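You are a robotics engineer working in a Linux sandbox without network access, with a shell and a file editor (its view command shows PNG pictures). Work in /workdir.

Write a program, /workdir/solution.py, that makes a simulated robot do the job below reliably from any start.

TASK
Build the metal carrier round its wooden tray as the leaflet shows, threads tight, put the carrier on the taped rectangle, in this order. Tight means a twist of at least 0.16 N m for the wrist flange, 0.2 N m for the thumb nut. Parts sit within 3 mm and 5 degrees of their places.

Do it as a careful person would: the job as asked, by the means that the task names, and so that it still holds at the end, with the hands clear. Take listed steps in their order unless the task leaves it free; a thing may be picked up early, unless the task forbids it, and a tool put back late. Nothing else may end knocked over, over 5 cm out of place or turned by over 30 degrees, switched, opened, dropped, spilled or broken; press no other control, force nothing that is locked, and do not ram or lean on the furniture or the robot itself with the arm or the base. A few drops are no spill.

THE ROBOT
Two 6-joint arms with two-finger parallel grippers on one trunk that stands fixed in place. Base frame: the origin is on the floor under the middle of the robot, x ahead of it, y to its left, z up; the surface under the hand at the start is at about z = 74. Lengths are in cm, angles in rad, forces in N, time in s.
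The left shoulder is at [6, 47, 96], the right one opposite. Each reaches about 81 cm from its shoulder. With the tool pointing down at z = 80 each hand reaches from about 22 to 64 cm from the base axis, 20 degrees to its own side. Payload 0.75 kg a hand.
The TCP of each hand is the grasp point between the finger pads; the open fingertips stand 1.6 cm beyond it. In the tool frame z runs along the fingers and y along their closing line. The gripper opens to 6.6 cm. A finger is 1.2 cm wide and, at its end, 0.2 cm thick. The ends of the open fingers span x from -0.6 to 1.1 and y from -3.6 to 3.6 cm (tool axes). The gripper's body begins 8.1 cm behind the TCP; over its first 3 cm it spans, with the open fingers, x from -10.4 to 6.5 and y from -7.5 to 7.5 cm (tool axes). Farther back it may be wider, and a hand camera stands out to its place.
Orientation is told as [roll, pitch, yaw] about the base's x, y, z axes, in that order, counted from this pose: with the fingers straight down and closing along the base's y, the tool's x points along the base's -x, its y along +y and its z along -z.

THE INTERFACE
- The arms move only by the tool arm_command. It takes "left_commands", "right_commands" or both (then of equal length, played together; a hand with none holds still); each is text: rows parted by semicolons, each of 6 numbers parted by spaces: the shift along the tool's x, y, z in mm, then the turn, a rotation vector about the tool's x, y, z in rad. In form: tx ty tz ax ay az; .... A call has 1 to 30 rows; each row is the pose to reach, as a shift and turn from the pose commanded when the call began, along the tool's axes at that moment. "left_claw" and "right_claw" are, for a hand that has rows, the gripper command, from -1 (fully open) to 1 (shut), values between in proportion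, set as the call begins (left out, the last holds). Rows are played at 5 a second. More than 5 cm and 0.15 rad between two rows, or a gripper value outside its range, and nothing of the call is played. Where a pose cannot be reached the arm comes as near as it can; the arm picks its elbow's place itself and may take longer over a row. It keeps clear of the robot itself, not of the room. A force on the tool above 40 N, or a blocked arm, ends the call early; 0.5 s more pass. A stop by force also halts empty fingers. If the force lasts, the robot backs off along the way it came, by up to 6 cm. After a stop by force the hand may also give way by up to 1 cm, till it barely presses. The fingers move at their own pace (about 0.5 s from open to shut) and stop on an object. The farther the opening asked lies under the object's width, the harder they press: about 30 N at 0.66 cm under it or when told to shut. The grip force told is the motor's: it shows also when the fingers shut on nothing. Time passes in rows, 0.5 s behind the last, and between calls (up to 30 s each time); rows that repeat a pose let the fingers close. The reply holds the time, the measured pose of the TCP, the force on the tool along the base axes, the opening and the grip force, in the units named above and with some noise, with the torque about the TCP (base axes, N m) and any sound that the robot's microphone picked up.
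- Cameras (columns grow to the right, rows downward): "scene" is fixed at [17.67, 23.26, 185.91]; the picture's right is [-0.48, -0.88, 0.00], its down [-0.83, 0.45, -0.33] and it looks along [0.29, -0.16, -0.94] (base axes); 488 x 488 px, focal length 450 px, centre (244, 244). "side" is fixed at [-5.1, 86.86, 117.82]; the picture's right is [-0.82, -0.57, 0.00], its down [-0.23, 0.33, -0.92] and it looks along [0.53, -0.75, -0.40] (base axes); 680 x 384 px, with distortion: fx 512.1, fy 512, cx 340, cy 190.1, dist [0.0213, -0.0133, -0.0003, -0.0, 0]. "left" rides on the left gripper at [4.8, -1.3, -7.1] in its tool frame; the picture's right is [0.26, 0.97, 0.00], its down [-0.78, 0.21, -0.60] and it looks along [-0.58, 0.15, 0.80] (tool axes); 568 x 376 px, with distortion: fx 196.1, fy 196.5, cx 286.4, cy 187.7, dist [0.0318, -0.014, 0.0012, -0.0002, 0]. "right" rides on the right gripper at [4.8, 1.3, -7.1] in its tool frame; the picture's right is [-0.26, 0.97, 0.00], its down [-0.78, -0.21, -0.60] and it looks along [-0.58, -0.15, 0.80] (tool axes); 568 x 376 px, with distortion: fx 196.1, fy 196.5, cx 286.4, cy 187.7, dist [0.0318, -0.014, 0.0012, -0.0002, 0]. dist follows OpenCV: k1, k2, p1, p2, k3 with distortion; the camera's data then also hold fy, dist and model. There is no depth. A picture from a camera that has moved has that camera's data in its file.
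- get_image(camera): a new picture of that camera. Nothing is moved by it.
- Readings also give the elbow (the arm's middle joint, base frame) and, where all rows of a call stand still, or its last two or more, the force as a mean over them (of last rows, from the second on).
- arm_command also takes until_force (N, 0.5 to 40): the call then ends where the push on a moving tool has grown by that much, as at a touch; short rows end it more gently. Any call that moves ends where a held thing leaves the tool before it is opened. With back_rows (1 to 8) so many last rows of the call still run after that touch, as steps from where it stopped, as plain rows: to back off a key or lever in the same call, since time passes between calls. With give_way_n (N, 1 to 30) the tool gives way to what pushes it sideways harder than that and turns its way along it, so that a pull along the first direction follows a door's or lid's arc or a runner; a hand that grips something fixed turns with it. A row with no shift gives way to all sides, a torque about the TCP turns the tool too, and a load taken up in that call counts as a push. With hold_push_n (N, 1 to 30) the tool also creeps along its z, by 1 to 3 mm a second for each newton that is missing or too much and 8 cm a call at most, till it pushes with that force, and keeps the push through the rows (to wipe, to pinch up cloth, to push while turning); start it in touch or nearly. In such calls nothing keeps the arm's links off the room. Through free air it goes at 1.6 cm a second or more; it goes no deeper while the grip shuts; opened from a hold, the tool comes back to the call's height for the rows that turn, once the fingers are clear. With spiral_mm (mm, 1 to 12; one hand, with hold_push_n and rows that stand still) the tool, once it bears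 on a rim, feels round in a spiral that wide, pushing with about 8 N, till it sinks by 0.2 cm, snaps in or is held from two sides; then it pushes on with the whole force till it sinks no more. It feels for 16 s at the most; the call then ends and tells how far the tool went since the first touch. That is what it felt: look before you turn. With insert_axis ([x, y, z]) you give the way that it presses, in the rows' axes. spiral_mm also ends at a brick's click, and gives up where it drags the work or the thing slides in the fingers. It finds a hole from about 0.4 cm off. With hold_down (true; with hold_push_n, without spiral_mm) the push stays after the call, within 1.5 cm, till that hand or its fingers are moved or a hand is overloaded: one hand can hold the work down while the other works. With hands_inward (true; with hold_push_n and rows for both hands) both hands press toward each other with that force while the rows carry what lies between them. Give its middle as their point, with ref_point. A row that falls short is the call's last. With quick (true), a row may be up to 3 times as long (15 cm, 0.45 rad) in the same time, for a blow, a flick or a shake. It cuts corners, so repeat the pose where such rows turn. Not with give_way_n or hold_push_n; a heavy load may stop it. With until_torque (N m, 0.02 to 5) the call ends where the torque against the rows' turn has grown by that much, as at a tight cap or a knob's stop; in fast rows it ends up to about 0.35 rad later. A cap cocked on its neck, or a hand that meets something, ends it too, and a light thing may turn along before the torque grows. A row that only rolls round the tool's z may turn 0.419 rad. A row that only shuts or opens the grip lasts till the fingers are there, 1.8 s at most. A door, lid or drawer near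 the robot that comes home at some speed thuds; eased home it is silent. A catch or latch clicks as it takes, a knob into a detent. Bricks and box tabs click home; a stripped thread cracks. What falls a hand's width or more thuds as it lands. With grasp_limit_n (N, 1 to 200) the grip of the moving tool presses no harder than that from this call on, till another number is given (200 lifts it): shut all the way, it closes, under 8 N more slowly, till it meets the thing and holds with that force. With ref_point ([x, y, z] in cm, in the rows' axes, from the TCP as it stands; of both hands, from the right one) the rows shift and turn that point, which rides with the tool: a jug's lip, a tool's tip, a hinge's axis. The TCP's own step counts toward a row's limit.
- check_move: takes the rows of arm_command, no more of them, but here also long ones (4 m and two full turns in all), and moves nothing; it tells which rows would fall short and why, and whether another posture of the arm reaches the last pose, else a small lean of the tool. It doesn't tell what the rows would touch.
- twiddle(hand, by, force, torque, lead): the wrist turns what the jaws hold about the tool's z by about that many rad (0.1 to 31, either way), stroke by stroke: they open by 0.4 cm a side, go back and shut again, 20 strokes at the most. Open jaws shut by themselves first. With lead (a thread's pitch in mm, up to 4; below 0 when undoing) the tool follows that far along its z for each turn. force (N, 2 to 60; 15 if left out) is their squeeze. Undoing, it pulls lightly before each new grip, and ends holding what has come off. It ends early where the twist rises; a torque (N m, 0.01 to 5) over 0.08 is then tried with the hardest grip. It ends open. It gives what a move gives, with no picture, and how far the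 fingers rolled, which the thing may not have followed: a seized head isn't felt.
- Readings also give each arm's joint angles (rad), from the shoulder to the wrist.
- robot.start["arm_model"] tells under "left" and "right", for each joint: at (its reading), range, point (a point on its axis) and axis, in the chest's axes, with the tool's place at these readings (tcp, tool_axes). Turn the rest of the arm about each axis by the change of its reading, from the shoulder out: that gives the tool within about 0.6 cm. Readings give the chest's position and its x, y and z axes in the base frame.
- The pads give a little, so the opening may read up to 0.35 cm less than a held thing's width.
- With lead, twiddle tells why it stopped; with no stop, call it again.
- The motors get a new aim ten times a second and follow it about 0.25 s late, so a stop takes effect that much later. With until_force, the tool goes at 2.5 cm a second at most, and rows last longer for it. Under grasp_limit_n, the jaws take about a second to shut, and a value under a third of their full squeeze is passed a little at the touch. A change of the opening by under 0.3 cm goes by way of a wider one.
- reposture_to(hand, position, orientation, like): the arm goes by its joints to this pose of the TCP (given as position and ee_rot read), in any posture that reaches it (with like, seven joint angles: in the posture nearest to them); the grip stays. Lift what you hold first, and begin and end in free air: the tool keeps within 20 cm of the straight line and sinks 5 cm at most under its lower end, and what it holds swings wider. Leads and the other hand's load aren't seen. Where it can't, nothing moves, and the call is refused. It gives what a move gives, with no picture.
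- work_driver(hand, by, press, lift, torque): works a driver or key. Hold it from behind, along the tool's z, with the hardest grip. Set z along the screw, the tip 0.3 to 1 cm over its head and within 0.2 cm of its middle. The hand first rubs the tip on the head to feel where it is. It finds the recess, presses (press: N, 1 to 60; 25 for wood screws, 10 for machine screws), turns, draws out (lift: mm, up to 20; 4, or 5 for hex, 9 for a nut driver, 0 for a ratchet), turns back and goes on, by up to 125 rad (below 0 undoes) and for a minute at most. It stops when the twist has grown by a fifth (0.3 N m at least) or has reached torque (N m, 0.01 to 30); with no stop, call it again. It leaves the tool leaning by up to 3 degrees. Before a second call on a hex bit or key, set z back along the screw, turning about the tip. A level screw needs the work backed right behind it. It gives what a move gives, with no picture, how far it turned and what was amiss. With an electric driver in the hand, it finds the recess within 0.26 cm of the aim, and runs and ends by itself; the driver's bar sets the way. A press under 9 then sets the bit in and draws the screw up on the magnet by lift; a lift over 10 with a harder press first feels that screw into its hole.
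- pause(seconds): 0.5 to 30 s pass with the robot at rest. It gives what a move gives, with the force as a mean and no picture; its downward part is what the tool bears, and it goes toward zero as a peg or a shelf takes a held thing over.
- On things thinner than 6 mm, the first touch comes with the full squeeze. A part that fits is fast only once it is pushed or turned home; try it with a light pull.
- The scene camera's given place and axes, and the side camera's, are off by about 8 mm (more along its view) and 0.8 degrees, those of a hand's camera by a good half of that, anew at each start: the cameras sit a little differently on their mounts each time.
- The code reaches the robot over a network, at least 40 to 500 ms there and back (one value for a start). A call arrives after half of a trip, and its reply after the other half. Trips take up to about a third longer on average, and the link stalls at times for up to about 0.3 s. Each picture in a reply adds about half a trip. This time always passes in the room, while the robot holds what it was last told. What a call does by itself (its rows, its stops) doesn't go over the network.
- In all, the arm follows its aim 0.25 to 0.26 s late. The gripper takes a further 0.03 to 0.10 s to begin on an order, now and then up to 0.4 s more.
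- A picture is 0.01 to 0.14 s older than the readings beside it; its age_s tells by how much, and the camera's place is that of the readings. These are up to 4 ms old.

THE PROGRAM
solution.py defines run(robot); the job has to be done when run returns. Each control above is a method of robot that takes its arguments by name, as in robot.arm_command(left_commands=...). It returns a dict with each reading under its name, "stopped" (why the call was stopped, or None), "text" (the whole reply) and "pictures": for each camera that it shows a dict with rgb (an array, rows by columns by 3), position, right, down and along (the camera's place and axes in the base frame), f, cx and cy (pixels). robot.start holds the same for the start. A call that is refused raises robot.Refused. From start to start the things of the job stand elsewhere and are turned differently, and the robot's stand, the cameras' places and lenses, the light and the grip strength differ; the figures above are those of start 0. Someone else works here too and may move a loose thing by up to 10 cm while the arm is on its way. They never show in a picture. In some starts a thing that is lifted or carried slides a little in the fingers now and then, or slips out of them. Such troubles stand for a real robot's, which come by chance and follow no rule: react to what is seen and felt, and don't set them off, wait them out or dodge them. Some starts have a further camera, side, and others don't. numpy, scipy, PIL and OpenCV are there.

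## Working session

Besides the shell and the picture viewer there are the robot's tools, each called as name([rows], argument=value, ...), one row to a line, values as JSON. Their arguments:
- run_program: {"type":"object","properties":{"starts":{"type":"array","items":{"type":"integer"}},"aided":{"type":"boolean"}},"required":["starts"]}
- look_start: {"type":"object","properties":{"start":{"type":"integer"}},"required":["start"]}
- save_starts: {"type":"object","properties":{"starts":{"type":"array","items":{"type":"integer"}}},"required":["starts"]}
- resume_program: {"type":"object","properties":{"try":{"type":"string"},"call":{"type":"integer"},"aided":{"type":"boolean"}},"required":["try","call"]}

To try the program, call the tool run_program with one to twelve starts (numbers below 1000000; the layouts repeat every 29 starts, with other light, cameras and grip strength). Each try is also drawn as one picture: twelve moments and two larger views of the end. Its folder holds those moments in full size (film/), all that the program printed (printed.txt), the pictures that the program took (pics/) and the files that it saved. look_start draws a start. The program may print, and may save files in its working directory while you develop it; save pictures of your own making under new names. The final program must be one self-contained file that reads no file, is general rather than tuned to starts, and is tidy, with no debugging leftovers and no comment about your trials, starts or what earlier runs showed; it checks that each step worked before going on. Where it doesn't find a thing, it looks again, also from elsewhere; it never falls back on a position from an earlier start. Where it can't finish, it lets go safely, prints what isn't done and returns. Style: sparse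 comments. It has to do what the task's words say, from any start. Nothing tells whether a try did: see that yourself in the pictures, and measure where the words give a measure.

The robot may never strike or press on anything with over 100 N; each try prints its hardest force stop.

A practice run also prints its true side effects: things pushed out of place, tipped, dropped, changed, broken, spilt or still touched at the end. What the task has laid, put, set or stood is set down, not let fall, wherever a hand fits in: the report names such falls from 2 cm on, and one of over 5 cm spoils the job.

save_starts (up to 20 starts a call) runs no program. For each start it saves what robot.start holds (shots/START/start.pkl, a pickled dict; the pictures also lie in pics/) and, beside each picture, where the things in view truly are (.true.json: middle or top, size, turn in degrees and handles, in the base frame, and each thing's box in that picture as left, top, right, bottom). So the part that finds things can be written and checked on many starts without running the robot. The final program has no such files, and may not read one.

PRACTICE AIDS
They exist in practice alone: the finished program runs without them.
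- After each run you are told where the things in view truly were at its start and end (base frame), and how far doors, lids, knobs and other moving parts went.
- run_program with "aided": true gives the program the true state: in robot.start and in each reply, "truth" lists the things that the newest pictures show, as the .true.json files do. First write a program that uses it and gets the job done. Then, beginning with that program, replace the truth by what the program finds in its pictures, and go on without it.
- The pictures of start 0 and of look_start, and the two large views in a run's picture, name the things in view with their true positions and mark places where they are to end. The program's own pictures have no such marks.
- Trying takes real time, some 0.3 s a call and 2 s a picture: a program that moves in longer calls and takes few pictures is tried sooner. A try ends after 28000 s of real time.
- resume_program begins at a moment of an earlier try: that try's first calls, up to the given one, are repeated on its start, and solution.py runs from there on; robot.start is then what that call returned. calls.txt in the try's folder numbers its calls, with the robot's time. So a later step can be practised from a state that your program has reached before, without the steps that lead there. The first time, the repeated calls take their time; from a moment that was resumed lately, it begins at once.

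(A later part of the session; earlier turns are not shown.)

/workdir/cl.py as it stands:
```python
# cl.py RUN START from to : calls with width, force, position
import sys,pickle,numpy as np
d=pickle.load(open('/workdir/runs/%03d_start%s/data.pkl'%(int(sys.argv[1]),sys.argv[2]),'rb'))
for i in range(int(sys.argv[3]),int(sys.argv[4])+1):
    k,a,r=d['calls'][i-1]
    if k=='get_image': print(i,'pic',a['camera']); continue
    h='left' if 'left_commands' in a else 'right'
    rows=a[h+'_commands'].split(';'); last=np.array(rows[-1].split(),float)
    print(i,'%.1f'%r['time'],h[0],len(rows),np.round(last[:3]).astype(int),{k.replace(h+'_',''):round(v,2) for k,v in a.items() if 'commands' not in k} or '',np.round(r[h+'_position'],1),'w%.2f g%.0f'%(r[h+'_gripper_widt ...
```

```bash
cd /workdir && cat src/f_arm.py src/g_plan.py
```

```text
# ---------------------------------------------------------------- the arms

LOW = vec(-1.7, -1.2, 0.55, -1.6, 0.14, -2.93)
HIGH = vec(1.9, 1.205, 2.7, 1.6, 1.95, 2.93)
OPEN, HEAVY, STRENGTH = 6.6, 2.0, 1.85
STIFFNESS = vec(np.inf, 16000, 40000, np.inf, 5000, np.inf)
SUBSETS = grid(*[(0, 1)] * 6)[1:]


class Arm(Eye):
    """An arm with its hand camera; x[:6] are the errors of its joint readings."""
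    DOUBT = vec(0.012, 0.012, 0.015, 0.05, 0.05, 0.08, 0.4, 0.45, 0.45, 0.006, 0.006, 0.006)

    def __init__(self, robot, name):
        at = vec(4.805, SIGN[name] * 1.272, -7.087)
        super().__init__(name, Pose(at, Rz(np.arctan2(at[1], at[0])) @ Ry(-0.6393) @ Rz(PI / 2)))
        self.robot, self.snapped, self.biases = robot, False, [np.zeros(6)]
        self.read(robot.start)
        self.biases = []
        self.angles_of(View(robot.start["pictures"].get(name) or robot.get_image(camera=name)["pictures"][name]))
        self.load, self.stick, self.unsure = 0.0, np.zeros(6), spread(*[0] * 6, 0.0005, 0.002, *[0.001] * 4)
        self.guess_aim(chain(name, self.q + self.lead(self.q, 0))[0], 0.15)

    def read(self, reply):
        roll, pitch, yaw = reply[self.name + "_ee_rot"]
        self.raw = Pose(reply[self.name + "_position"], Rz(yaw) @ Ry(pitch) @ Rx(roll) @ DOWN)
        self.told = self.raw.nudged(np.median(self.biases, 0))
        self.q, self.width = joints(self.name, self.told), reply[self.name + "_gripper_width"]
        self.reply, self.squeeze = reply, reply[self.name + "_finger_force"]
        self.twist = -self.told.R[:, 2] @ reply[self.name + "_moment"]
        sounds = reply.get("heard") or ""
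        self.snapped = (self.snapped or "snap" in sounds or "click" in sounds) and "pop" not in sounds

    def angles_of(self, view):
        """The joint readings behind a picture. The tool's pose is read with a bias that the camera's place lacks."""
        self.told = view.told @ self.mount.inv
        self.q = joints(self.name, self.told)
        self.biases = self.biases[-20:] + [self.told.minus(self.raw)]
        return self.q

    def camera(self, q):
        tool, axes, points = chain(self.name, q + self.x[:6])
        cam = tool @ self.mount.nudged(self.x[6:])
        return cam, np.c_[np.c_[np.cross(axes, cam.p - points), axes].T, both(tool.R)]

    @property
    def angles(self):
        return self.q + self.x[:6]

    @property
    def pose(self):
        return chain(self.name, self.angles)[0]

    def radius(self, T):
        return norm((T.p - SHOULDER[self.name])[..., :2], axis=-1)

    def strain(self, T, load=0.0):
        """How awkward these tool poses are for the arm; infinite where it cannot take them."""
        q = joints(self.name, T) - self.x[:6]
        reach = stretch(self.name, T)
        reach = np.maximum(reach, np.sqrt(UPPER ** 2 + FORE ** 2 + 2 * UPPER * FORE * np.cos(q[..., 2] - CRANK)))
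        cost = (np.maximum(reach - 52, 0) / 4) ** 2 + 2 * np.maximum(reach - 57, 0) ** 2 + 0.5 * q[..., 3] ** 2
        cost += (np.maximum(0.6 - q[..., 4], 0) / 0.35) ** 2 + (np.maximum(np.abs(q[..., 5]) - 2.4, 0) / 0.6) ** 2
        cost += (np.maximum(q[..., 1] - 1.13, 0) / 0.03) ** 2
        if load > HEAVY:
            cost += (np.maximum(self.burden(q)[..., 1] + 0.09 - STRENGTH, 0) / 0.06) ** 2
        return np.where(np.all((q > LOW) & (q < HIGH), -1) & (reach < 59.3), cost, np.inf)

    def burden(self, q):
        """What the arm's own weight puts on each joint."""
        tool, _, points = chain(self.name, q)
        out = Rz(SIGN[self.name] * q[..., 0])[..., :1]
        levers = (np.stack([points[..., 2, :], points[..., 3, :], tool.p], -2) - SHOULDER[self.name]) @ out
        return levers[..., 0] @ np.array([(0, 0.016, -0.04, 0, 0, 0), (0, 0.016, 0.052, 0, -0.1, 0),
                                          (0, 0.009, -0.012, 0, 0.1, 0)])

    def lead(self, q, way):
        """By how much the aims must lead the joints, against weight and friction, to move them that way."""
        (tool, axes, points), loads = chain(self.name, q), self.burden(q)
        sag = vec(0, 0.6, -3, 0, 0, 0) - vec(0, 16, 2.6, 0, 1.6, 0) * loads
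        stick = vec(2.4, 8.7, 4.5, 3, 4, 2.8) + vec(0, 7, 2.3, 0, 0, 0) * loads
        bend = self.load * np.cross(axes, tool.p[..., None, :] - points)[..., 2] / STIFFNESS
        return (sag + way * stick) / 1000 + way * self.stick + bend

    def guess_aim(self, aim, doubt):
        """The readings do not tell the pose last commanded, so it is estimated along with the friction."""
        self.aim = aim
        self.unsure[:6], self.unsure[:, :6] = 0, 0
        self.unsure[:6, :6] = spread(*[doubt] * 3, *[doubt / 40] * 3)

    def learn(self):
        """Takes in where the joints that moved last have stopped, with nothing in the tool's way."""
        q, way = joints(self.name, self.aim), self.way
        tool, axes, points = chain(self.name, q)
        back = np.linalg.inv(np.c_[np.cross(axes, tool.p - points), axes].T)
        H, moved = np.c_[-back, np.diag(way)], way != 0
        S = (H @ self.unsure @ H.T + back @ spread(*[0.07] * 3, *[0.0025] * 3) @ back.T + 2e-6 * np.eye(6))[moved][:, moved]
        miss = (q - self.lead(self.q, way) - self.q)[moved]
        surprise = miss @ np.linalg.solve(S, miss)
        if surprise > 30:
            self.unsure[:6, :6] += spread(*[0.05] * 3, *[0.001] * 3)
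        gain = self.unsure @ H[moved].T @ np.linalg.inv(S) / max(1, surprise / 30)
        step = gain @ miss
        self.aim, self.stick = self.aim.nudged(step[:6]), self.stick + step[6:]
        self.unsure = self.unsure - gain @ H[moved] @ self.unsure + spread(*[0.005] * 3, *[1e-4] * 3, *[1e-5] * 6)

    def play(self, aims, opening=None, **options):
        """Sends aims, as the motors read them; tells whether all of them were played."""
        if opening is not None:
            options[self.name + "_claw"] = float(np.clip(1 - 2 * opening / OPEN, -1, 1))
        for i in range(0, len(aims.p), 30):
            rel, end = self.aim.inv @ aims[i:i + 30], aims[i:i + 30][-1]
            turns = log(rel.R)
            turns -= 2 * PI * unit(turns) * (np.cumsum(norm(np.diff(turns, axis=0, prepend=0), axis=1) > PI) % 2)[:, None]
            rows = ";".join(" ".join(f"{v:.5f}" for v in row) for row in np.c_[10 * rel.p, turns])
            self.read(self.robot.arm_command(**{self.name + "_commands": rows}, **options))
            if "now the measured" in self.reply["text"]:
                self.guess_aim(self.told, 0.1)
                return False
            if self.reply["stopped"] or "out of reach" in self.reply["text"]:
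                self.guess_aim(self.told, 0.5)
                return False
            carry = np.eye(12)
            carry[:6, :6] = lever(end.p - self.aim.p)
            self.aim, self.unsure = end, carry @ self.unsure @ carry.T
        return True

    def follow(self, legs, step=3.2, free=True, **options):
        """Goes along runs of joint angles; free says that the tool meets nothing on the way."""
        rows, last = [], joints(self.name, self.aim)
        for leg in legs:
            way = np.diff(leg, axis=0)
            way = np.sign(way) * (np.abs(way) * len(way) > 0.0008)
            q = leg - self.x[:6]
            aims = np.r_[[last], q + self.lead(q, np.r_[way[:1], way])]
            aims[:, 1], aims[:, 2] = np.minimum(aims[:, 1], 1.215), np.maximum(aims[:, 2], 0.5)
            T = chain(self.name, aims)[0]
            d = T[1:].minus(T[:-1])
            most = np.r_[3.2, np.full(len(way), step)]
            pace = np.max([norm(d[:, :3], axis=1) / most, norm(d[:, 3:], axis=1) / np.minimum(0.135, 0.07 * most),
                           np.abs(np.diff(aims[:, :3], axis=0)).max(1) / np.minimum(0.1, 0.035 * most)], 0)
            s = np.r_[0, np.cumsum(pace + 1e-9)]
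            n = int(s[-1]) + 1
            marks = np.linspace(0, s[-1], n + 1)[1:]
            if n > 2:
                marks = np.interp(np.r_[np.arange(0.5, n), n], np.arange(n + 1), np.r_[0, marks])
            rows += [[np.interp(m, s, column) for column in aims.T] for m in marks]
            last = aims[-1]
        before = self.angles
        done = self.play(chain(self.name, np.array(rows + rows[-1:]))[0], **options)
        far = np.abs(leg[-1] - leg[-8:][0]) > 0.004
        self.way = way[-1] * far * done * ((self.angles - before) * way[-1] > 0.003 if len(legs) == 1 else 1)
        if free:
            self.learn()
        return done

    def straight(self, goal, start=None):
        start = start or self.pose
        d = goal.minus(start)
        count = 2 + int(norm(d[:3]) / 0.4 + norm(d[3:]) / 0.03)
        return joints(self.name, start.nudged(np.linspace(0, 1, count)[:, None] * d))

    def line(self, goal, step=1.5, **options):
        if stretch(self.name, goal) > 60:
            raise Trouble(f"the {self.name} arm does not reach far enough")
        return self.follow([self.straight(goal)], step, **options)

    def rise(self, height, step=0.8):
        """Goes straight up, and inward as far as the arm's length and strength demand."""
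        goal, most = self.pose.shifted(height * EZ), STRENGTH + 0.08 if self.load > HEAVY else np.inf
        while stretch(self.name, goal) > 59.5 or self.burden(joints(self.name, goal))[1] > most:
            goal = goal.shifted(0.1 * unit((SHOULDER[self.name] - goal.p) * (1, 1, 0)))
        return self.line(goal, step, free=False)

    def settle(self, goal, points=(TIP,), within=0.07, height=0.15, tries=5, hover=0.0, lean=0.02):
        """Brings points of the tool to where the goal has them, by as few joints as will do.

        With hover it stays that much higher, so that a dip takes the points there.
        """
        urge = np.zeros(6)
        for i in range(tries + 1):
            q = self.angles
            tool, axes, hubs = chain(self.name, q)
            shifts = np.r_[np.cross(axes[:, None], tool(points) - hubs[:, None]), [tool(points) - goal(points)]]
            up = shifts[..., 2].mean(1)
            A = np.c_[shifts[..., :2].reshape(7, -1) / within, np.r_[axes, [tool.minus(goal)[3:]]] / lean]
            A = np.c_[A - bool(hover) * np.outer(up / up[1], A[1]), (up - hover * (np.arange(7) == 6)) / height]
            slope, miss = A[:6], A[6]
            if np.abs(miss).max() < 1:
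                return True
            if i < tries:
                some = SUBSETS[:, :, None] * slope
                steps = -np.linalg.solve(some @ some.swapaxes(1, 2) + 400 * np.eye(6), some @ miss[:, None])[..., 0]
                left, scatter = np.abs(miss + steps @ slope), SUBSETS @ np.square(0.002 * norm(slope, axis=1))
                step = steps[np.argmin(scatter + np.square(left).sum(1) + 100 * np.maximum(left.max(1) - 0.8, 0))]
                self.follow([np.array([q, q + step + urge * np.sign(step)])], 1.5)
                urge = np.minimum(urge + 0.001, 0.004) * ((self.angles - q) * step < 0.25 * step ** 2)
        return False

    def dip(self, z, step=0.3):
        """Goes up or down to a height by the shoulder alone; friction holds the other joints."""
        q, swing = self.angles, (self.pose.p[2] - z) / self.radius(self.pose)
        return self.follow([np.array([q, q + swing * np.eye(6)[1]])], step, free=swing < 0)

    def rest(self, rows=2, opening=None, **options):
        """Lets each joint rest in the middle of its friction."""
        aim = chain(self.name, self.q + self.lead(self.q, 0))[0]
        d = aim.minus(self.aim)
        n = 1 + int(norm(d[:3]) / 3 + norm(d[3:]) / 0.1)
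        return self.play(self.aim.nudged(np.minimum(np.arange(1, n + rows) / n, 1)[:, None] * d), opening, **options)

    def jaws(self, opening, rows=3, **options):
        return self.rest(rows, opening, **options)

    def bear(self, load):
        """Takes a change of the weight in the hand into account."""
        self.load = load
        self.unsure[:3, :3] += spread(0.02, 0.02, 0.08)

    def press(self, force):
        """Pushes straight down with about that force."""
        self.load -= force
        self.follow([np.array([self.angles, self.angles + (0, 0.001, 0.001, 0, 0, 0)])], free=False)
        self.load += force

    def sway(self, turns):
        """Swings the aim about the wrist by these small turns, a row for each."""
        wrist = Pose(self.aim.p - WRIST * self.aim.R[:, 2])
        return self.play(wrist @ Pose(R=exp(turns)) @ wrist.inv @ self.aim)

    @property
    def spun(self):
        return SIGN[self.name] * self.q[5]

    def roll(self, angle, step=0.4, still=2, about=0.0, **options):
        """Turns the tool about its own axis, or one that lies so far beside it along the pads."""
        n = 1 + int(abs(angle) / step)
        turns = Pose(about * EX, Rz(angle * np.minimum(np.arange(1, n + 1 + still) / n, 1)))
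        return self.play(self.aim @ turns @ Pose(-about * EX), **options)


# ---------------------------------------------------------------- keeping clear

def box_gaps(boxes, centres, radii):
    """The least gap between balls (last two axes) and boxes given as (rotations, middles, half sizes)."""
    R, middle, half = boxes
    flat_centres = centres.reshape(-1, 3)
    lo, hi = flat_centres.min(0) - 7, flat_centres.max(0) + 7
    extent = (np.abs(R) @ half[..., None])[..., 0]
    near = np.all((middle + extent > lo) & (middle - extent < hi), 1)
    if not near.any():
        return np.full(centres.shape[:-2], 9.0)
    R, middle, half = (a[near].astype(np.float32) for a in boxes)
    local = flat_centres.astype(np.float32) @ R.transpose(1, 2, 0).reshape(3, -1)
    d = np.abs(local.reshape(-1, 3, len(R)) - np.einsum("bi,bij->jb", middle, R)) - half.T
    gap = np.sqrt(np.square(np.maximum(d, 0)).sum(1)) + np.minimum(d.max(1), 0)
    return (gap.min(1).reshape(centres.shape[:-1]) - radii).min(-1)


def boxes_of(placed):
    """The boxes of (shape, pose) pairs."""
    placed = [(s.boxes, T) for s, T in placed if len(s.boxes)]
    return (np.concatenate([np.zeros((0, 3, 3))] + [np.tile(T.R, (len(b), 1, 1)) for b, T in placed]),
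            np.concatenate([np.zeros((0, 3))] + [T(b[:, 0]) for b, T in placed]),
            np.concatenate([np.zeros((0, 3))] + [b[:, 1] for b, T in placed]))


def arm_balls(hand, q, width, load=()):
    """Centres and radii of the balls that cover forearm, hand and load at these joint angles."""
    balls = np.vstack([hand_balls(hand, round(width, 1)), *load])
    tool, _, points = chain(hand, q)
    elbow, wrist = points[..., 2:3, :], points[..., 3:4, :]
    fore = wrist + vec(0.15, 0.35, 0.55, 0.8)[:, None] * (elbow - wrist)
    return np.concatenate([tool(balls[:, :3]), fore], -2), np.r_[balls[:, 3], [3.6] * 4]


def stand_shape():
    S = Shape()
    S.bulk((-30, 17.5), (-65, 65), (40, 84))
    for s in SIDES:
        S.bulk((-4, 15), (s * 37, s * 57), (84, 100))
    return S


def route(hand, start, goal, room, margin):
    """Joint angles to go by from start to goal; room(q) gives the gap to everything."""
    weights = vec(50, 50, 35, 14, 18, 9)
    ends = np.array([start, goal])
    tools = chain(hand, ends)[0][:, None]
    shafts = joints(hand, tools.shifted(np.arange(0, 15, 1.5)[:, None] * EZ))
    gaps = room(shafts.reshape(-1, 6)).reshape(2, -1)
    open_up = np.minimum.accumulate(gaps, 1) > np.minimum(gaps[:, :1], margin) - 0.2
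    shafts, tight = shafts[open_up], gaps[open_up] - 0.2

    def clear(q):
        away = norm((q[:, None] - shafts) * weights, axis=2)
        return room(q) >= np.minimum((tight + slope * away).min(1), margin * min(1, 0.6 + 5 * slope))

    def run(a, b):
        return np.linspace(a, b, 3 + int(norm((b - a) * weights) / 1.6))

    steps = np.r_[grid([0], [0], (2, 5, 9, 13, 17, 21, 26)), grid((-9, 0, 9), (-9, 0, 9), (1.5, 10, 20))]
    ladder = Pose(tools.p + steps @ Rz(tools.yaw[:, 0]).swapaxes(1, 2), tools.R)
    ladder = joints(hand, ladder[stretch(hand, ladder) < 58.5])
    ladder = ladder[np.all((ladder > LOW) & (ladder < HIGH), 1)]
    for count, wide, slope in ((0, 0, 0.15), (20, 0.6, 0.15), (50, 1.0, 0.08), *[(150, 1.4, 0.03)] * 3):
        nodes = start + np.clip(rng.uniform(-0.35, 1.35, (count, 1)), 0, 1) * (goal - start)
        d = wide * rng.normal(size=(count, 6)) * (0.15, 0.3, 0.2, 0.1, 0.08, 0.3) * rng.uniform(0.2, 1.3, (count, 1))
        d[:, 1] = -np.abs(d[:, 1])
        d[:, 4] -= (d[:, 1] + d[:, 2]) * np.cos(nodes[:, 3])
        nodes = np.r_[ladder, np.clip(nodes + d, np.minimum(LOW + 0.1, ends.min(0)), np.maximum(HIGH - 0.1, ends.max(0)))]
        nodes = np.r_[ends, nodes[clear(nodes)]] if count else ends
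        cost, good = norm((nodes[:, None] - nodes) * weights, axis=2) + 5, set()
        for _ in range(2 + 5 * count):
            before = dijkstra(cost, indices=1, return_predecessors=True)[1]
            if before[0] < 0:
                break
            path = [0]
            while path[-1] != 1:
                path.append(before[path[-1]])
            for a, b in zip(path, path[1:]):
                if (a, b) not in good and not clear(run(nodes[a], nodes[b])).all():
                    near = np.exp(-np.square(norm((nodes[[a, b], None] - nodes) * weights, axis=2) / 10))
                    cost += 6 * (np.outer(*near) + np.outer(*near[::-1])) * (cost > 0)
                    cost[a, b] = cost[b, a] = 0
                    break
                good.add((a, b))
            else:
                return [run(nodes[a], nodes[b]) for a, b in zip(path, path[1:])]
    return None
```

```bash
cd /workdir && python cl.py 20 73 506 536 | cut -c1-170; cat vw.py | head -30; ls runs/020_start73 | head -40
```

```text
506 pic right
507 886.6 l 3 [-4 -1  2] {'claw': -0.58} [ 31.2  49.9 103.9] w5.26 g0 [-4 -1 -2]  
508 891.0 r 19 [ 277  167 -240]  [ 32.5 -48.9 103.6] w5.27 g0 [12  0  3]  
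509 897.7 l 30 [  37 -669  217]  [ 36.4 -16.2  80.8] w5.26 g0 [-9 22  4]  
510 898.5 l 1 [0 0 0]  [ 36.4 -16.2  80.8] w5.26 g0 [-9 21  3]  
511 pic left
512 900.1 l 3 [14  5  9]  [ 36.4 -16.1  79.9] w5.26 g0 [ 2 -5  4]  
513 902.4 l 8 [15 -5 21]  [ 36.3 -16.1  76.8] w5.26 g0 [-5 15  5]  
514 903.4 l 2 [-7  2 -8]  [ 36.4 -15.9  76.4] w5.26 g0 [  7 -16  -4]  
515 904.4 l 2 [-4  0  0]  [ 36.3 -16.1  76.5] w5.26 g0 [ 1 -1 -3]  
516 906.0 l 5 [ 1 -1  0] {'grasp_limit_n': 200, 'claw': 1.0} [ 36.3 -16.1  76.5] w3.75 g34 [  7 -12   0]  
517 908.0 l 13 [-38   1 -54]  [ 35.8 -15.2  76.5] w3.75 g33 [-5 11  2] stopped in row 7 (left hand): the force on the tool passed its limit a 
518 pic left
519 910.2 l 14 [-11 -29 -55]  [ 35.5 -15.2  76.5] w3.75 g33 [-8 20  3] stopped in row 5 (left hand): the force on the tool passed its limit a 
520 912.1 l 30 [ -45  390 -233]  [ 35.4 -15.1  76.7] w3.81 g32 [ 2 -5  0] stopped in row 6 (left hand): the force on the tool passed its limit a 
521 913.7 l 16 [ -2 -34 -60]  [ 35.  -15.1  76.5] w3.75 g32 [-7 17  2] stopped in row 5 (left hand): the force on the tool passed its limit a 
522 916.0 l 30 [-162  139 -180]  [ 34.9 -14.7  76.6] w3.75 g33 [ 2 -4  0] stopped in row 7 (left hand): the force on the tool passed its limit a 
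523 917.5 l 16 [ -1 -34 -60]  [ 34.3 -14.7  76.5] w3.75 g34 [-9 20  3] stopped in row 5 (left hand): the force on the tool passed its limit a 
524 920.7 l 30 [-157    0 -152]  [ 34.6 -14.8  77.4] w3.75 g33 [ 1 -4  0] stopped in row 11 (left hand): the arm was blocked; the commanded pose 
525 922.2 l 7 [-52  -1 -53]  [ 34.4 -14.4  76.9] w3.79 g32 [-1  5 -1] stopped in row 5 (left hand): the force on the tool passed its limit a 
526 923.9 l 14 [-10 -12 -52]  [ 34.1 -14.3  76.8] w3.80 g33 [-8 20  1] stopped in row 6 (left hand): the force on the tool passed its limit a 
527 926.1 l 19 [-50  37 -17]  [ 29.4 -17.   79.4] w3.80 g33 [ 2 -9  0] stopped in row 8 (left hand): the arm was blocked; the commanded pose  
528 927.6 l 15 [ -9  35 -50]  [ 29.8 -16.5  78.6] w3.80 g33 [-3 12 -2] stopped in row 5 (left hand): the force on the tool passed its limit a 
529 930.4 l 11 [-47  86  -4]  [ 38.4 -15.1  82.1] w3.80 g34 [-9 21  1]  
530 pic left
531 933.6 l 9 [15 -2 14]  [ 38.6 -15.2  80.2] w3.80 g33 [-9 25  1]  
532 937.1 l 14 [8 0 8]  [ 38.6 -15.5  79.5] w3.80 g33 [ 0 -1  1]  
533 938.3 l 3 [-27  -5 -18]  [ 38.6 -15.6  79.7] w3.80 g33 [-4 12 -6]  
534 939.7 l 4 [-2 -1 -1] {'grasp_limit_n': 200, 'claw': -0.58} [ 38.6 -15.8  80. ] w5.26 g0 [-1  4 -5]  
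535 942.5 l 11 [-50  -4 -42]  [ 38.7 -16.4  86.4] w5.26 g0 [ 1 -2 -6]  
536 pic left
# vw.py RUN:START:pic[,pic..][:r|a|c] ... [s=scale] [c=cols]   r raw, a all believed things, default = fits; add z to crop to the last fit
from ba import *
def show(spec,s):
    run,st,pics,*mode=spec.split(':'); mode=(mode or [''])[0]; d=loadrun('%03d_start%s'%(int(run),st)); out=[]
    for i in map(int,pics.split(',')):
        v=view_of(d,i); S=v.p['state']
        fits={f['i']:f for f in v.p['fits']}
        items=[(SH(S[j][0]),Pose(*f['rel'])) for j,f in fits.items()]
        if 'a' in mode: items=[(SH(n),v.cam.inv@Pose(*T)) for n,T in S if T is not None]
        if 'l' in mode: items=items[-1:]
        crop=None
        if 'z' in mode:
            sh,rel=items[-1]; uv=v.project(rel(visible(v,sh,rel,v.fing)[:,:3])); a=np.maximum(uv.min(0)-25,0).astype(int); b=(uv.max(0)+25).astype(int); crop=(*a,*b)
        out.append(lab(draw(v,[] if 'r' in mode else items,s,crop,v.fing,col=(255,255,0),gam=.75),'%s p%d'%(st,i)))
    return out
if __name__=='__main__':
    o=dict(a.split('=') for a in sys.argv[1:] if '=' in a)
    ims=[i for a in sys.argv[1:] if '=' not in a for i in show(a,int(o.get('s',1)))]
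    mont(ims,int(o.get('c',min(len(ims),3 if o.get('s','1')=='1' else 2))))
calls.txt
data.pkl
film
film.png
log.txt
pics
printed.txt
snap0039.pkl
snap0093.pkl
snap0129.pkl
snap0201.pkl
snap0295.pkl
snap0335.pkl
snap0417.pkl
snap0488.pkl
snap0524.pkl
snap0548.pkl
snap0559.pkl
snap0586.pkl
snap0593.pkl
snap0600.pkl
snap0634.pkl
snap0641.pkl
solution.py
```

```bash
cd /workdir && cat src/h_bench.py
```

```text
# ---------------------------------------------------------------- finding things

ENDS, ACROSS, ROUND = (0, PI), (-PI / 2, PI / 2), np.arange(24) * PI / 12
IN_GROOVE = spread(0.12, 0.1, 0.03, 0.001, 0.008, 0.018)
SLIDING, ASTRAY = spread(0.5, 0, 0.5, 0, 0.1, 0), spread(0.2, 0.2, 0.3, 0.03, 0.03, 0.03)
FALLEN = {"cartridge": spread(0.9, 0.2, 0.45, 0.001, 0.06, 0.05), "plate": spread(0.08, 1.2, 0.3, 0.02, 0.03, 0.02)}


class Bench:
    """The things on the table, and what the cameras tell of them."""

    def __init__(self, robot):
        self.robot, self.sightings, self.mistakes = robot, [], []
        self.left, self.right = self.arms = [Arm(robot, name) for name in SHOULDER]
        self.scene = Eye("scene", View(robot.start["pictures"]["scene"]).told)
        self.things, self.stand, self.table = [], stand_shape(), np.zeros((0, 2))
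        self.parked, self.carrying = set(), None

        def make(name, shape, period, count=1, weight=0.3, side=0.0):
            made = [Thing(name, shape, period, weight, side) for _ in range(count)]
            self.things += made
            return made if count > 1 else made[0]

        self.leaflet = make("leaflet", leaflet_shape(), 2 * PI)
        self.tape = make("rectangle", tape_shape(), PI)
        self.carrier = make("carrier", carrier_shape(), 2 * PI)
        self.tray = make("tray", tray_shape(), PI, weight=0.8)
        self.pad = make("pad", pad_shape(), PI)
        self.rack = make("rack", rack_shape(), PI)
        self.head = make("head", head_shape(), PI, weight=4.0)
        self.flange = make("flange", flange_shape(), 0, side=1.17)
        self.nuts = make("nut", nut_shape(), 0, 2, side=PI / 2)
        self.couplers = make("coupler", coupler_shape(), 0, 2, side=PI / 2)
        self.cartridges = make("cartridge", cartridge_shape(), 2 * PI, 5, 0.6)
        self.plates = make("plate", plate_shape(), PI, 2, 1.6)
        for i, cartridge in enumerate(self.cartridges):
            cartridge.ride(self.pad, Pose((0, PITCH * (i - 2), 1.37)), IN_GROOVE)
        for side, plate in zip(SIDES, self.plates):
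            plate.ride(self.rack, Pose((2.5 * side, 0, 1)), spread(0.05, 0.25, 0.03, 0.003, 0.02, 0.01))
        self.nooks = [(t.name, t.base, t.rel) for t in self.cartridges + self.plates]

    def placed(self, *but):
        return [t for t in self.things if t.known and not any(t.on(b) for b in but)]

    def loose(self):
        return [t for t in (self.head, self.flange, *self.nuts, *self.couplers) if t.mark]

    def stray(self, thing):
        return thing in self.cartridges and thing.play is ASTRAY

    @contextlib.contextmanager
    def supposing(self, *built):
        """Takes (thing, seat) pairs as built in; this and all that is done to the things is undone afterwards."""
        saved = [(t, dict(vars(t))) for t in self.things]
        for thing, seat in built:
            thing.ride(seat.base, seat.rel, seat.play)
        try:
            yield
        finally:
            for thing, state in saved:
                vars(thing).update(state)

    def picture(self, eye):
        view = View(self.robot.get_image(camera=eye.name)["pictures"][eye.name])
        view.eye, view.q = eye, eye.angles_of(view)
        return view

    def screens(self, view, cam, pose, radius, *but):
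        """What may hide a thing of that size and pose, in the camera's frame."""
        out, back, to = [], cam.inv, pose.p - cam.p
        for arm in self.arms:
            if arm is view.eye or arm not in self.parked:
                out.append(((finger_shape if arm is view.eye else hand_shape)(round(arm.width, 1)), back @ arm.pose, 0.12))
        for t in self.placed():
            d = t.pose.p - cam.p
            gap = norm(d - np.clip(d @ to / (to @ to), 0, 1) * to)
            if t not in but and len(t.shape.solids) and gap < radius + t.radius:
                out.append((t.shape, back @ t.pose, 0.06))
        return out

    def fit(self, view, thing, pose, cov, whole=False):
        """Fits a thing near a pose with that covariance; whole takes in what rides on it."""
        cam, J = view.eye.camera(view.q)
        riders = [t for t in self.things if t.base is thing]
        shape = thing.shape
        if whole and riders:
            shape = Shape().add(shape, Pose())
            shape.spots = thing.shape.spots
            for t in riders:
                shape.add(t.shape, t.rel)
        J = lever(pose.p - cam.p) @ J
        if thing.base is view.eye:
            J[:, :6] = 0
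        doubt = 2 * J @ view.eye.cov @ J.T + spread(0.03, 0.03, 0.05, 0.002, 0.002, 0.002)
        others = self.screens(view, cam, pose, thing.radius, thing, *riders)
        others += [(t.shape, cam.inv @ pose @ t.rel, 0.06) for t in riders if not whole]
        fit = Fit(view, shape, cam.inv @ pose, turned(cov + doubt, cam.R.T), others)
        fit.pose, fit.doubt = cam @ fit.rel, doubt
        return fit

    def record(self, view, mark, fit):
        self.sightings.append(Sighting(view, mark, fit))
        recent = [s for s in self.sightings[:-90] if s.mark is None or any(t.mark is s.mark for t in self.things)]
        self.sightings = recent + self.sightings[-90:]
        adjust([*self.arms, self.scene], self.sightings)

    def places(self, view, thing, near, step):
        """Points of the table at which the picture may show a thing, and half the pixels that lie between them."""
        cam = view.eye.camera(view.q)[0]
        at = grid(np.arange(16, 100, step), np.arange(-85, 80, step), [TABLE + 0.5])
        at = at[view.inside(view.project(cam.inv(at)), -20 * (not thing.side)) & (cam.inv(at)[:, 2] > 5)]
        if view.eye is not self.scene:
            at = at[norm(at - cam.p, axis=1) < 52 + thing.radius]
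        if thing.last is not None:
            at = at[self.inland(at) > -1.5]
        if near is not None:
            at = at[norm((at - near)[:, :2], axis=1) < 7]
        return at, len(at) and max(1, round(0.5 * step * view.f[0] / np.median(norm(at - cam.p, axis=1))))

    def candidates(self, view, thing, near):
        """Fits at the free places of the table whose colours suit the thing best."""
        back, step = view.eye.camera(view.q)[0].inv, 0.5 if thing.side else 1.3
        at, size = self.places(view, thing, near, step)
        if size:
            at = at[box_gaps(boxes_of((t.shape, t.pose) for t in self.placed(thing)), at[:, None], 0) > 0.4] - 0.5 * EZ
        if not len(at):
            return []
        yaws = np.arange(0, max(thing.period, 0.1) - 0.01, PI / (6 if thing.side else 18))
        maps = view.soften("colours", size)
        scores = np.array([tint(view, thing.shape.spots, back @ Pose(at, Rz(yaw)), maps) for yaw in yaws]).ravel()
        tried = np.c_[np.tile(at[:, :2], (len(yaws), 1)), np.repeat(yaws, len(at))]
        best = np.argsort(-scores)[:3000]
        best = best[scores[best] > 0.55]
        best = best[peaks(tried[best] * (1, 1, 8 * (not thing.side)), scores[best], 3.0, 5 if near is None else 3)]
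        cov = spread(0.8 * step, 0.8 * step, 0.01, 0.001, 0.001, (0.2 if thing.side else 0.08) if thing.period else 0.001)
        return [self.fit(view, thing, flat(*tried[i]) @ Pose(R=Rz(yaw)), cov, True) for i in best
                for yaw in (yaws if thing.side else [0])]

    def resting(self, thing):
        """A function that lays a cartridge, at rows of x, y and yaw, on what is there."""
        corner, cell = vec(10, -95), 0.25
        xy = corner + cell * grid(range(400), range(760))
        relief = np.full(len(xy), TABLE)
        for t in self.placed(thing, *self.arms):
            over = norm(xy - t.pose.p[:2], axis=1) < t.radius * bool(len(t.shape.solids))
            if over.any():
                relief[over] = np.maximum(relief[over], t.shape.top(t.pose, xy[over], TABLE + 3.5))
        off = np.square(cell * grid(range(-4, 5), range(-4, 5))).sum(1).reshape(9, 9)
        levels = np.array([grey_dilation(relief.reshape(400, 760), footprint=off < r * r, structure=np.sqrt(abs(r * r - off)))
                           for r in (1.0, 0.6)])
        along, pitches = vec(-6.3, -4.6, -2.9, -1.2, 0.5, 2.2, 3.6, 5), np.linspace(-0.24, 0.24, 13)

        def lay(rows):
            cells = (rows[:, None, :2] + along[:, None] * Rz(rows[:, 2])[:, None, :2, 0] - corner) / cell + 0.5
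            cells = np.clip(cells, 0, (399, 759)).astype(int)
            heights = levels[1 * (along > 1), cells[..., 0], cells[..., 1]]
            centres = (heights[:, None] + pitches[:, None] * (along + 1.2)).max(2)
            pitch = pitches[centres.argmin(1)]
            return Pose(np.c_[rows[:, :2], centres.min(1) - 1.2 * pitch], Rz(rows[:, 2]) @ Ry(pitch))
        return lay

    def lying(self, view, thing, near):
        """Fits of a cartridge that may lie on the table or on top of other things."""
        def promise(poses):
            return (tint(view, CASE, back @ poses, maps) + lined(view, back @ poses, size + 1)
                    + 0.6 * ramp(coppery(view, back @ poses), 0, 0.1) - 9 * self.doubles(view, thing, poses))

        back, lay = view.eye.camera(view.q)[0].inv, self.resting(thing)
        at, size = self.places(view, thing, near, 0.7)
        if not size:
            return []
        maps = view.soften("colours", size)
        at = at[view.pick(maps, PALE, view.project(back(at[:, None] + vec(0.5, 1.5, 2.5)[:, None] * EZ)), 0).max(1) > 0.3]
        rows = np.c_[np.repeat(at[:, :2], 48, 0), np.tile(np.arange(48) * PI / 24, len(at))]
        poses = lay(rows)
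        rows = rows[(tint(view, CASE, back @ poses, maps) > 0.4) & (poses.p[:, 2] < TABLE + 3.3)]
        if not len(rows):
            return []
        fits = []
        for row in rows[peaks(rows * (1, 1, 8), promise(lay(rows)), 2.0, 12 if near is None else 6)]:
            poses = lay(row + grid(*np.outer((0.5, 0.5, 0.08), np.linspace(-1, 1, 5))))
            pose = poses[np.argmax(promise(poses))]
            fits.append(self.fit(view, thing, pose, turned(spread(0.7, 0.25, 0.3, 0.001, 0.04, 0.04), pose.R)))
        return fits

    def doubles(self, view, thing, poses):
        """Whether the bullet of a cartridge at these poses would show where that of a known one does."""
        eye, out = view.eye.camera(view.q)[0].p, np.zeros(poses.p.shape[:-1], bool)
        rays = poses(4.4 * EX) - eye
        for pose in [t.pose for t in self.placed(thing) if t.name == thing.name]:
            off = eye + rays * (pose.p[2] - eye[2]) / rays[..., 2:] - pose(4.4 * EX)
            out |= (np.abs(off @ Rz(pose.yaw)[:, :2]) < (2.5, 0.9)).all(-1) & (poses.R[..., 0] @ pose.R[:, 0] > 0.9)
        return out

    def nestled(self, view, thing):
        """Fits in the empty places that are made for such a thing, each with its base."""
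        out, like = [], [t.pose.p for t in self.placed() if t.name == thing.name]
        for name, base, rel in self.nooks:
            if name == thing.name and base.known and all(norm(p - base.pose(rel.p)) > 1.5 for p in like):
                if not thing.side or norm((base.pose(rel.p) - thing.last)[:2]) < 2.5:
                    cov = turned(FALLEN.get(name, 4 * ASTRAY), base.pose.R)
                    out += [(self.fit(view, thing, base.pose @ rel @ Pose(R=Rz(yaw)), cov), base)
                            for yaw in ENDS[:1 + (thing.period > PI)]]
        return out

    def shows_cartridge(self, view, fit, ease=0.0):
        return (fit.part > 0.4 and fit.share > 0.66 - ease and coppery(view, fit.rel) > 0.055 - 0.1 * ease
                and tint(view, CASE, fit.rel) > 0.5 - ease)

    def credible(self, view, thing, fit, nested, ease):
        """Shiny metal that lies on its side mirrors the table, so less of its outline shows."""
        part, share, both_ways = 0.35, 0.65, 1.45
        if thing in self.cartridges:
            return self.shows_cartridge(view, fit, ease) and not self.doubles(view, thing, fit.pose)
        if thing.side and view.eye is self.scene:
            part, share, both_ways = 0.5, 0.65, 1.7
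        elif thing.side:
            part, share, both_ways = 0.6, 0.88 if nested else 0.58 if thing.period else 0.78, 1.55
        return fit.part > part and fit.share > share - ease and (nested or fit.share + fit.tint > both_ways - ease)

    def hunt(self, view, thing, ease=0.0, near=None):
        """Looks for a thing all over a picture, or near a point."""
        thing.tip(0.0)
        nested = self.nestled(view, thing) if thing.origin and near is None and view.eye is not self.scene else []
        found = [(fit, base, 0.0) for fit, base in nested if self.credible(view, thing, fit, True, ease)]
        if thing in self.cartridges:
            found += [(fit, self.tray if np.abs(self.tray.pose.inv(fit.pose.p)).max() < 9 else self.pad, 0.0)
                      for fit in self.lying(view, thing, near) if self.credible(view, thing, fit, False, ease)]
        elif thing not in self.plates:
            for tilt in (0.0, thing.side, PI) if thing.side and thing.last is not None else [0.0]:
                thing.tip(tilt)
                found += [(fit, None, tilt) for fit in self.candidates(view, thing, near)
                          if self.credible(view, thing, fit, False, ease)]
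        if near is None:
            found = [f for f in found if all(norm(f[0].pose.p - p) > 2.5 for t, p in self.mistakes if t is thing)]
        if not found:
            return False
        away = [0 if thing.last is None else norm((fit.pose.p - thing.last)[:2]) for fit, *_ in found]
        fit, base, tilt = found[np.argmax([fit.score - 0.004 * far for (fit, *_), far in zip(found, away)])]
        if thing.side:
            fit, base, tilt = max((f for f in found if norm(f[0].pose.p - fit.pose.p) < 2.5),
                                  key=lambda f: f[0].length * (f[0].share - 0.58))
        thing.tip(tilt)
        if base:
            thing.ride(base, base.pose.inv @ fit.pose, ASTRAY)
        else:
            thing.stand(fit.pose)
            self.record(view, thing.mark, fit)
        return True

    def spot(self, view, thing, wide=(1, 5), least=0.15, whole=False):
        """Fits a thing that should be about where it was, and moves it there; None where it does not show."""
        if thing.base is None:
            known = thing.mark.cov
            loose = spread(0.25, 0.25, 0.004, 0.0004, 0.0004, (0.06 if thing.side else 0.02) if thing.period else 0.0002)
        else:
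            known, loose = np.zeros((6, 6)), turned(thing.play, thing.base.pose.R)
        held, fit = thing.base in self.arms, None
        enough = 0.68 if thing is self.tray and thing.mark and thing.last is None else 0.55  # its grooves look alike
        for k in wide:
            guess, cov, again = thing.pose, known + k * k * loose, k > wide[0]
            if again and held:
                swing = lever(thing.rel.p - thing.base.grip.pad)
                guess, cov = guess.shifted(-0.6 * EZ), 2 * loose + turned(swing @ SLIDING @ swing.T, thing.base.pose.R)
            elif again and not thing.side:
                cov = cov + spread(0, 0, 0.2, 0.008, 0.008, 0)
            new = self.fit(view, thing, guess, cov, whole)
            if new.part < max(least, 0.12 * again):
                break
            if new.share > (fit.share + 0.05 if fit else enough) and new.share + 0.4 * new.tint > 0.85 and new.off < 5:
                fit = new
                if again and held:
                    thing.home = thing.base.pose.inv @ fit.pose
                if not held and (fit.share > 0.7 or not whole):
                    break
        if fit is None:
            return None
        if thing.base is None:
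            d = fit.pose.minus(thing.pose) * (1, 1, 0, 0, 0, thing.period > 0)
            if d @ np.linalg.solve(known + fit.doubt + spread(0.07, 0.07, 1, 1, 1, 0.006), d) > 25:
                thing.stand(fit.pose)
            self.record(view, thing.mark, fit)
            reconcile([thing], [view], [(view, thing, fit)])
        else:
            thing.put(fit.pose)
        return fit

    def measure(self, views, thing, near=None):
        """Measures a thing anew, along with what it rides on and with another stack near it."""
        stack = list(dict.fromkeys((near.stack if near else []) + thing.stack))
        fits = [(view, t, self.spot(view, t, (1.5, 4) if t.base else (1, 5), 0.015)) for view in views for t in stack]
        fits = [triple for triple in fits if triple[2]]
        reconcile(stack, views, fits)
        for some in ([thing], (near or thing).stack):
            if all(t not in some for _, t, _ in fits):
                raise Unseen(some[-1])

    def spot_fingers(self, view):
        arm = view.eye
        cam, J = arm.camera(view.q)
        J = both(cam.R.T) @ lever(arm.pose.p - cam.p) @ J[:, 6:]
        cov = J @ arm.cov[6:, 6:] @ J.T + spread(0.03, 0.03, 0.03, 0.001, 0.001, 0.001)
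        fit = Fit(view, finger_shape(round(arm.width, 2)), cam.inv @ arm.pose, cov)
        if fit.share > 0.45:
            self.record(view, None, fit)

    def other(self, arm):
        return next(a for a in self.arms if a is not arm)

    def room(self, arm, *but, width=None):
        """A function of joint angles: the gap between the arm and everything but these things.

        With a width it is for an empty hand opened so far, and the other arm is taken to be out of the way.
        """
        boxes = boxes_of([(self.stand, Pose())] + [(t.shape, t.pose) for t in self.placed(arm, *but)])
        balls = []
        if width is None:
            width = arm.width
            balls = [np.c_[(arm.pose.inv @ t.pose)(t.shape.balls()[:, :3]), t.shape.balls()[:, 3]]
                     for t in self.placed() if t.on(arm)]
            centres, radii = arm_balls(self.other(arm).name, self.other(arm).angles, OPEN)
            big = radii > 1.2
            cubes = np.tile(I3, (big.sum(), 1, 1)), centres[big], radii[big, None] + 2 * np.ones(3)
            boxes = [np.concatenate(pair) for pair in zip(boxes, cubes)]

        def gaps(q):
            out = [np.zeros(0)]
            for i in range(0, len(q), 24):
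                centres, radii = arm_balls(arm.name, q[i:i + 24], width, balls)
                out.append(np.minimum(box_gaps(boxes, centres, radii), (centres[..., 2] - radii).min(-1) - TABLE))
            return np.concatenate(out)
        return gaps

    def margin(self, arm):
        J = arm.camera(arm.q)[1][:3]
        return 1.5 + min(3.5, 2 * np.sqrt(np.trace(J @ arm.cov @ J.T)))

    def draw_in(self, arm, most):
        """Brings a heavy load nearer to the shoulder, which is too weak to raise it from afar."""
        if arm.load > HEAVY and arm.burden(arm.angles)[1] > most:
            far, bearing = grid(np.arange(1, 10), np.linspace(-1.2, 1.2, 9)).T
            poses = arm.pose.shifted(far[:, None] * (Rz(bearing) @ unit((SHOULDER[arm.name] - arm.pose.p) * (1, 1, 0))))
            q, room = joints(arm.name, poses), self.room(arm)
            free = np.minimum.accumulate(room(q).reshape(9, -1)).ravel() > min(1.2, room(arm.angles[None])[0] - 0.1)
            if free.any():
                arm.line(poses[free][np.argmin((np.maximum(arm.burden(q)[:, 1], most) + 0.003 * far)[free])], 0.8)

    def go(self, arm, goal, step=3.2):
        """Takes the tool to a pose by a free way."""
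        self.parked.discard(arm)
        for i in range(3):
            self.draw_in(arm, STRENGTH - 0.05 * i)
            legs = route(arm.name, arm.angles, joints(arm.name, goal), self.room(arm), self.margin(arm))
            if legs is None:
                raise Trouble(f"the {arm.name} arm has no free way")
            if arm.follow(legs, step):
                return
            self.check_hold(arm)
            step = 0.5 * step
        raise Trouble(f"the {arm.name} arm is held up")

    def travel(self, arm, goal):
        if self.other(arm) not in self.parked and not self.holding(self.other(arm)):
            self.park(self.other(arm))
        self.go(arm, goal, 2.4 if self.holding(arm) else 3.2)

    def holding(self, arm):
        return next((t for t in self.things if t.base is arm), None)

    def check_hold(self, arm):
        thing = self.holding(arm)
        if thing and (arm.width < 0.6 * arm.grip.width or arm.squeeze < 3):
            thing.lose()
            arm.bear(0)
            raise Trouble(f"the {thing.name} has slipped out")

    def best(self, arm, poses, cost, gap):
        """Index of the cheapest of the tool poses that the arm can take with that gap to everything, or None."""
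        cost = cost + arm.strain(poses)
        order = np.argsort(cost)[:np.isfinite(cost).sum()]
        room = self.room(arm)
        for i in range(0, len(order), 24):
            some = order[i:i + 24]
            free = some[room(joints(arm.name, poses[some])) > gap]
            if len(free):
                return free[0]
        return None

    def way(self, arm, poses):
        return norm((joints(arm.name, poses) - arm.angles) * (1.5, 1.5, 1, 0.6, 0.6, 0.5), axis=-1)

    def vantages(self, arm, point, near, far, count=1500, slant=0.3):
        """Tool poses from which the hand's camera has a point in plain view."""
        lean = rng.normal(size=(count, 3)) * (slant, slant, 0) * rng.uniform(0, 1.3, (count, 1))
        R = exp(lean) @ Rz(rng.uniform(-PI, PI, count)) @ DOWN
        sight = unit(np.c_[rng.uniform(-0.25, 0.25, count), rng.uniform(-0.55, -0.2, count), np.ones(count)])
        held = arm.mount(sight * rng.uniform(near, far, (count, 1)))
        return Pose(point - (R @ held[..., None])[..., 0], R)

    def park(self, arm, turn=0):
        """Folds the arm to where it hides little of the table from the scene camera."""
        az, radius, z = grid(-SIGN[arm.name] * np.linspace(-0.7, 0.9, 9), (21, 26), (97, 104)).T
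        poses = Pose(np.c_[6 + radius * np.cos(az), SHOULDER[arm.name][1] + radius * np.sin(az), z], Rz(az) @ DOWN)
        q = joints(arm.name, poses)
        centres = np.concatenate([arm_balls(arm.name, q, OPEN)[0][:, -15:], chain(arm.name, q)[2][:, 2:4]], 1)
        eye = self.scene.mount.p
        shade = eye + (centres - eye) * (eye[2] - TABLE) / np.maximum(eye[2] - centres[..., 2:], 1)
        cost = (ramp(shade[..., 0], 14, 26) * ramp(shade[..., 0], 95, 80) * ramp(np.abs(shade[..., 1]), 68, 52)).sum(1)
        cost = cost + 3 * ramp(np.abs(poses.p[:, 1]), 47, 33) + turn * rng.uniform(0, 30, len(q))
        i = self.best(arm, poses, cost + 0.3 * self.way(arm, poses), 3.0)
        if i is not None and self.way(arm, poses[i]) > 0.1:
            self.go(arm, poses[i])
        self.parked.add(arm)

    def outline(self, view):
        """Adds what the picture shows of the table's top."""
        xy = grid(np.arange(16, 100, 0.5), np.arange(-90, 90, 0.5))
        uv = view.project(view.eye.camera(view.q)[0].inv(np.c_[xy, np.full(len(xy), TABLE)]))
        green = (view.pick(view.colours, GROUND, uv, 0) > 0.8).astype(np.uint8).reshape(-1, 360)
        green = cv2.morphologyEx(green, cv2.MORPH_OPEN, np.ones((7, 7), np.uint8))
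        pts = np.r_[self.table, xy[green.ravel() > 0]]
        if len(pts) > 50:
            self.table = pts[ConvexHull(pts).vertices]

    def inland(self, xy):
        """How far points lie within the table's edge."""
        sides = ConvexHull(self.table).equations
        return -(xy[..., :2] @ sides[:, :2].T + sides[:, 2]).max(-1)

    def missing(self):
        return [t for t in self.things if t.base is None and t.mark is None]

    def survey(self):
        """Finds all that is missing in the scene picture, with the arms out of the way."""
        for turn in range(3):
            if self.missing():
                for arm in self.arms:
                    self.park(arm, turn)
                view = self.picture(self.scene)
                for ease in (0.0, 0.1 * turn + 0.1):
                    for thing in self.missing():
                        self.hunt(view, thing, ease=ease)
                self.outline(view)

    def calibrate(self, arm, views=7):
        """Looks at the large things from many sides, to learn the errors of the arm's readings."""
        large = [t for t in (self.carrier, self.tray, self.head, self.rack) if t.mark]
        good = 0
        for i in range(2 * views):
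            far = norm([(t.pose.p - SHOULDER[arm.name])[:2] for t in large], axis=1)
            target = large[np.argmin(far + rng.uniform(0, 25, len(large)) * (i > 0) - 20 * (np.arange(len(large)) == 0))]
            poses = self.vantages(arm, target.pose.p + EZ, 24, 38, 600)
            poses = poses[np.isfinite(arm.strain(poses))]
            news = [np.linalg.slogdet(np.eye(6) + np.diag([400] * 3 + [2e5] * 3) @ J @ arm.cov @ J.T)[1]
                    for J in (arm.camera(q)[1] for q in joints(arm.name, poses))]
            k = self.best(arm, poses, 1.5 * self.way(arm, poses) - 2 * np.array(news), self.margin(arm) + 1)
            if k is None:
                continue
            self.travel(arm, poses[k])
            view = self.picture(arm)
            if good < 3:
                self.spot_fingers(view)
            if self.spot(view, target, least=0.3):
                good += 1
                for thing in (self.tape, self.flange, *large, *self.nuts):
                    if thing is not target and thing.mark and norm(thing.pose.p - arm.pose.p) < 32:
                        self.spot(view, thing, (1,), 0.4)
            if good == views:
                return
        raise Trouble(f"the {arm.name} camera does not make out the parts")

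    def approach(self, point, near, far, arms, slant=0.3, rate=lambda sights: 4 * (1 - unit(sights)[:, 2])):
        """Brings the camera of one of the arms to where it sees a point well; rate judges the lines of sight."""
        for more, arm in itertools.product((0, 10), arms):
            poses = self.vantages(arm, point, near + more, far + more, int(16000 * slant ** 2), slant)
            poses = poses[np.isfinite(arm.strain(poses))]
            eyes = poses(arm.mount.p)
            cost = self.way(arm, poses) + rate(eyes - point)
            screens = [(t.shape, t.pose) for t in self.placed() if t.radius > 5 and 2 < norm((t.pose.p - point)[:2]) < 30]
            for shape, pose in screens + [(hand_shape(OPEN), self.other(arm).pose)] * bool(self.holding(self.other(arm))):
                cost += 6 * shape.hides(pose.inv(point + 3 * EZ), pose.inv(eyes), 0.3)
            k = self.best(arm, poses, cost, self.margin(arm) + 0.5)
            if k is not None:
                self.travel(arm, poses[k])
                return arm
        return None

    def look(self, point, near=16, far=26):
        """A picture of a point from the hand that gets there more easily, or None."""
        arms = sorted(self.arms, key=lambda a: norm(point - SHOULDER[a.name]) + 10 * (a in self.parked))
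        arm = self.approach(point, near, far, [a for a in arms if not self.holding(a)])
        return arm and self.picture(arm)

    def confirm(self, thing, ease=0.0):
        """A close view that shows a thing where it is thought to be, or None. It also shows how a fallen part lies."""
        for _ in range(3 + 2 * self.stray(thing)):
            at, tilt = thing.pose.p, thing.tilt
            view = self.look(at + EZ, 14 + thing.radius, 22 + thing.radius)
            if not view or not (self.hunt(view, thing, ease, at) if thing.side and thing.mark or self.stray(thing) else
                                self.spot(view, thing, least=0.25, whole=True)):
                thing.tip(tilt)
            elif norm(thing.pose.p - at) < (1 if self.stray(thing) else 3):
                return view
        return None

    def dismiss(self, thing):
        """What was taken for the thing is something else."""
        self.mistakes.append((thing, thing.pose.p))
        thing.base = thing.mark = None

    def search(self, thing):
        """Views that may show a thing: round its last places, from the scene camera, then all over the table."""
        for at in 2 * [at for at in (thing.last, thing.origin and thing.origin.p) if at is not None]:
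            yield self.look(np.r_[at[:2] + rng.normal(size=2), TABLE], 24, 34)
        for turn in range(2):
            for arm in self.arms:
                self.park(arm, turn)
            yield self.picture(self.scene)
        for x, y in grid((46, 28, 64), (0, 26, 52, -26, -52)):
            yield self.look(vec(x, y, TABLE), 28, 38)

    def find(self, thing):
        for ease in (0.0, 0.15):
            self.mistakes = [m for m in self.mistakes if not (ease and thing.side)]
            for view in filter(None, self.search(thing)):
                if self.hunt(view, thing, ease):
                    again = self.confirm(thing, ease)
                    if again and thing.base:
                        with contextlib.suppress(Unseen):
                            self.measure([view, again], thing)
                        thing.home = thing.rel
                    if again:
                        return
                    self.dismiss(thing)
        raise Lost(f"the {thing.name} is nowhere to be seen")
```

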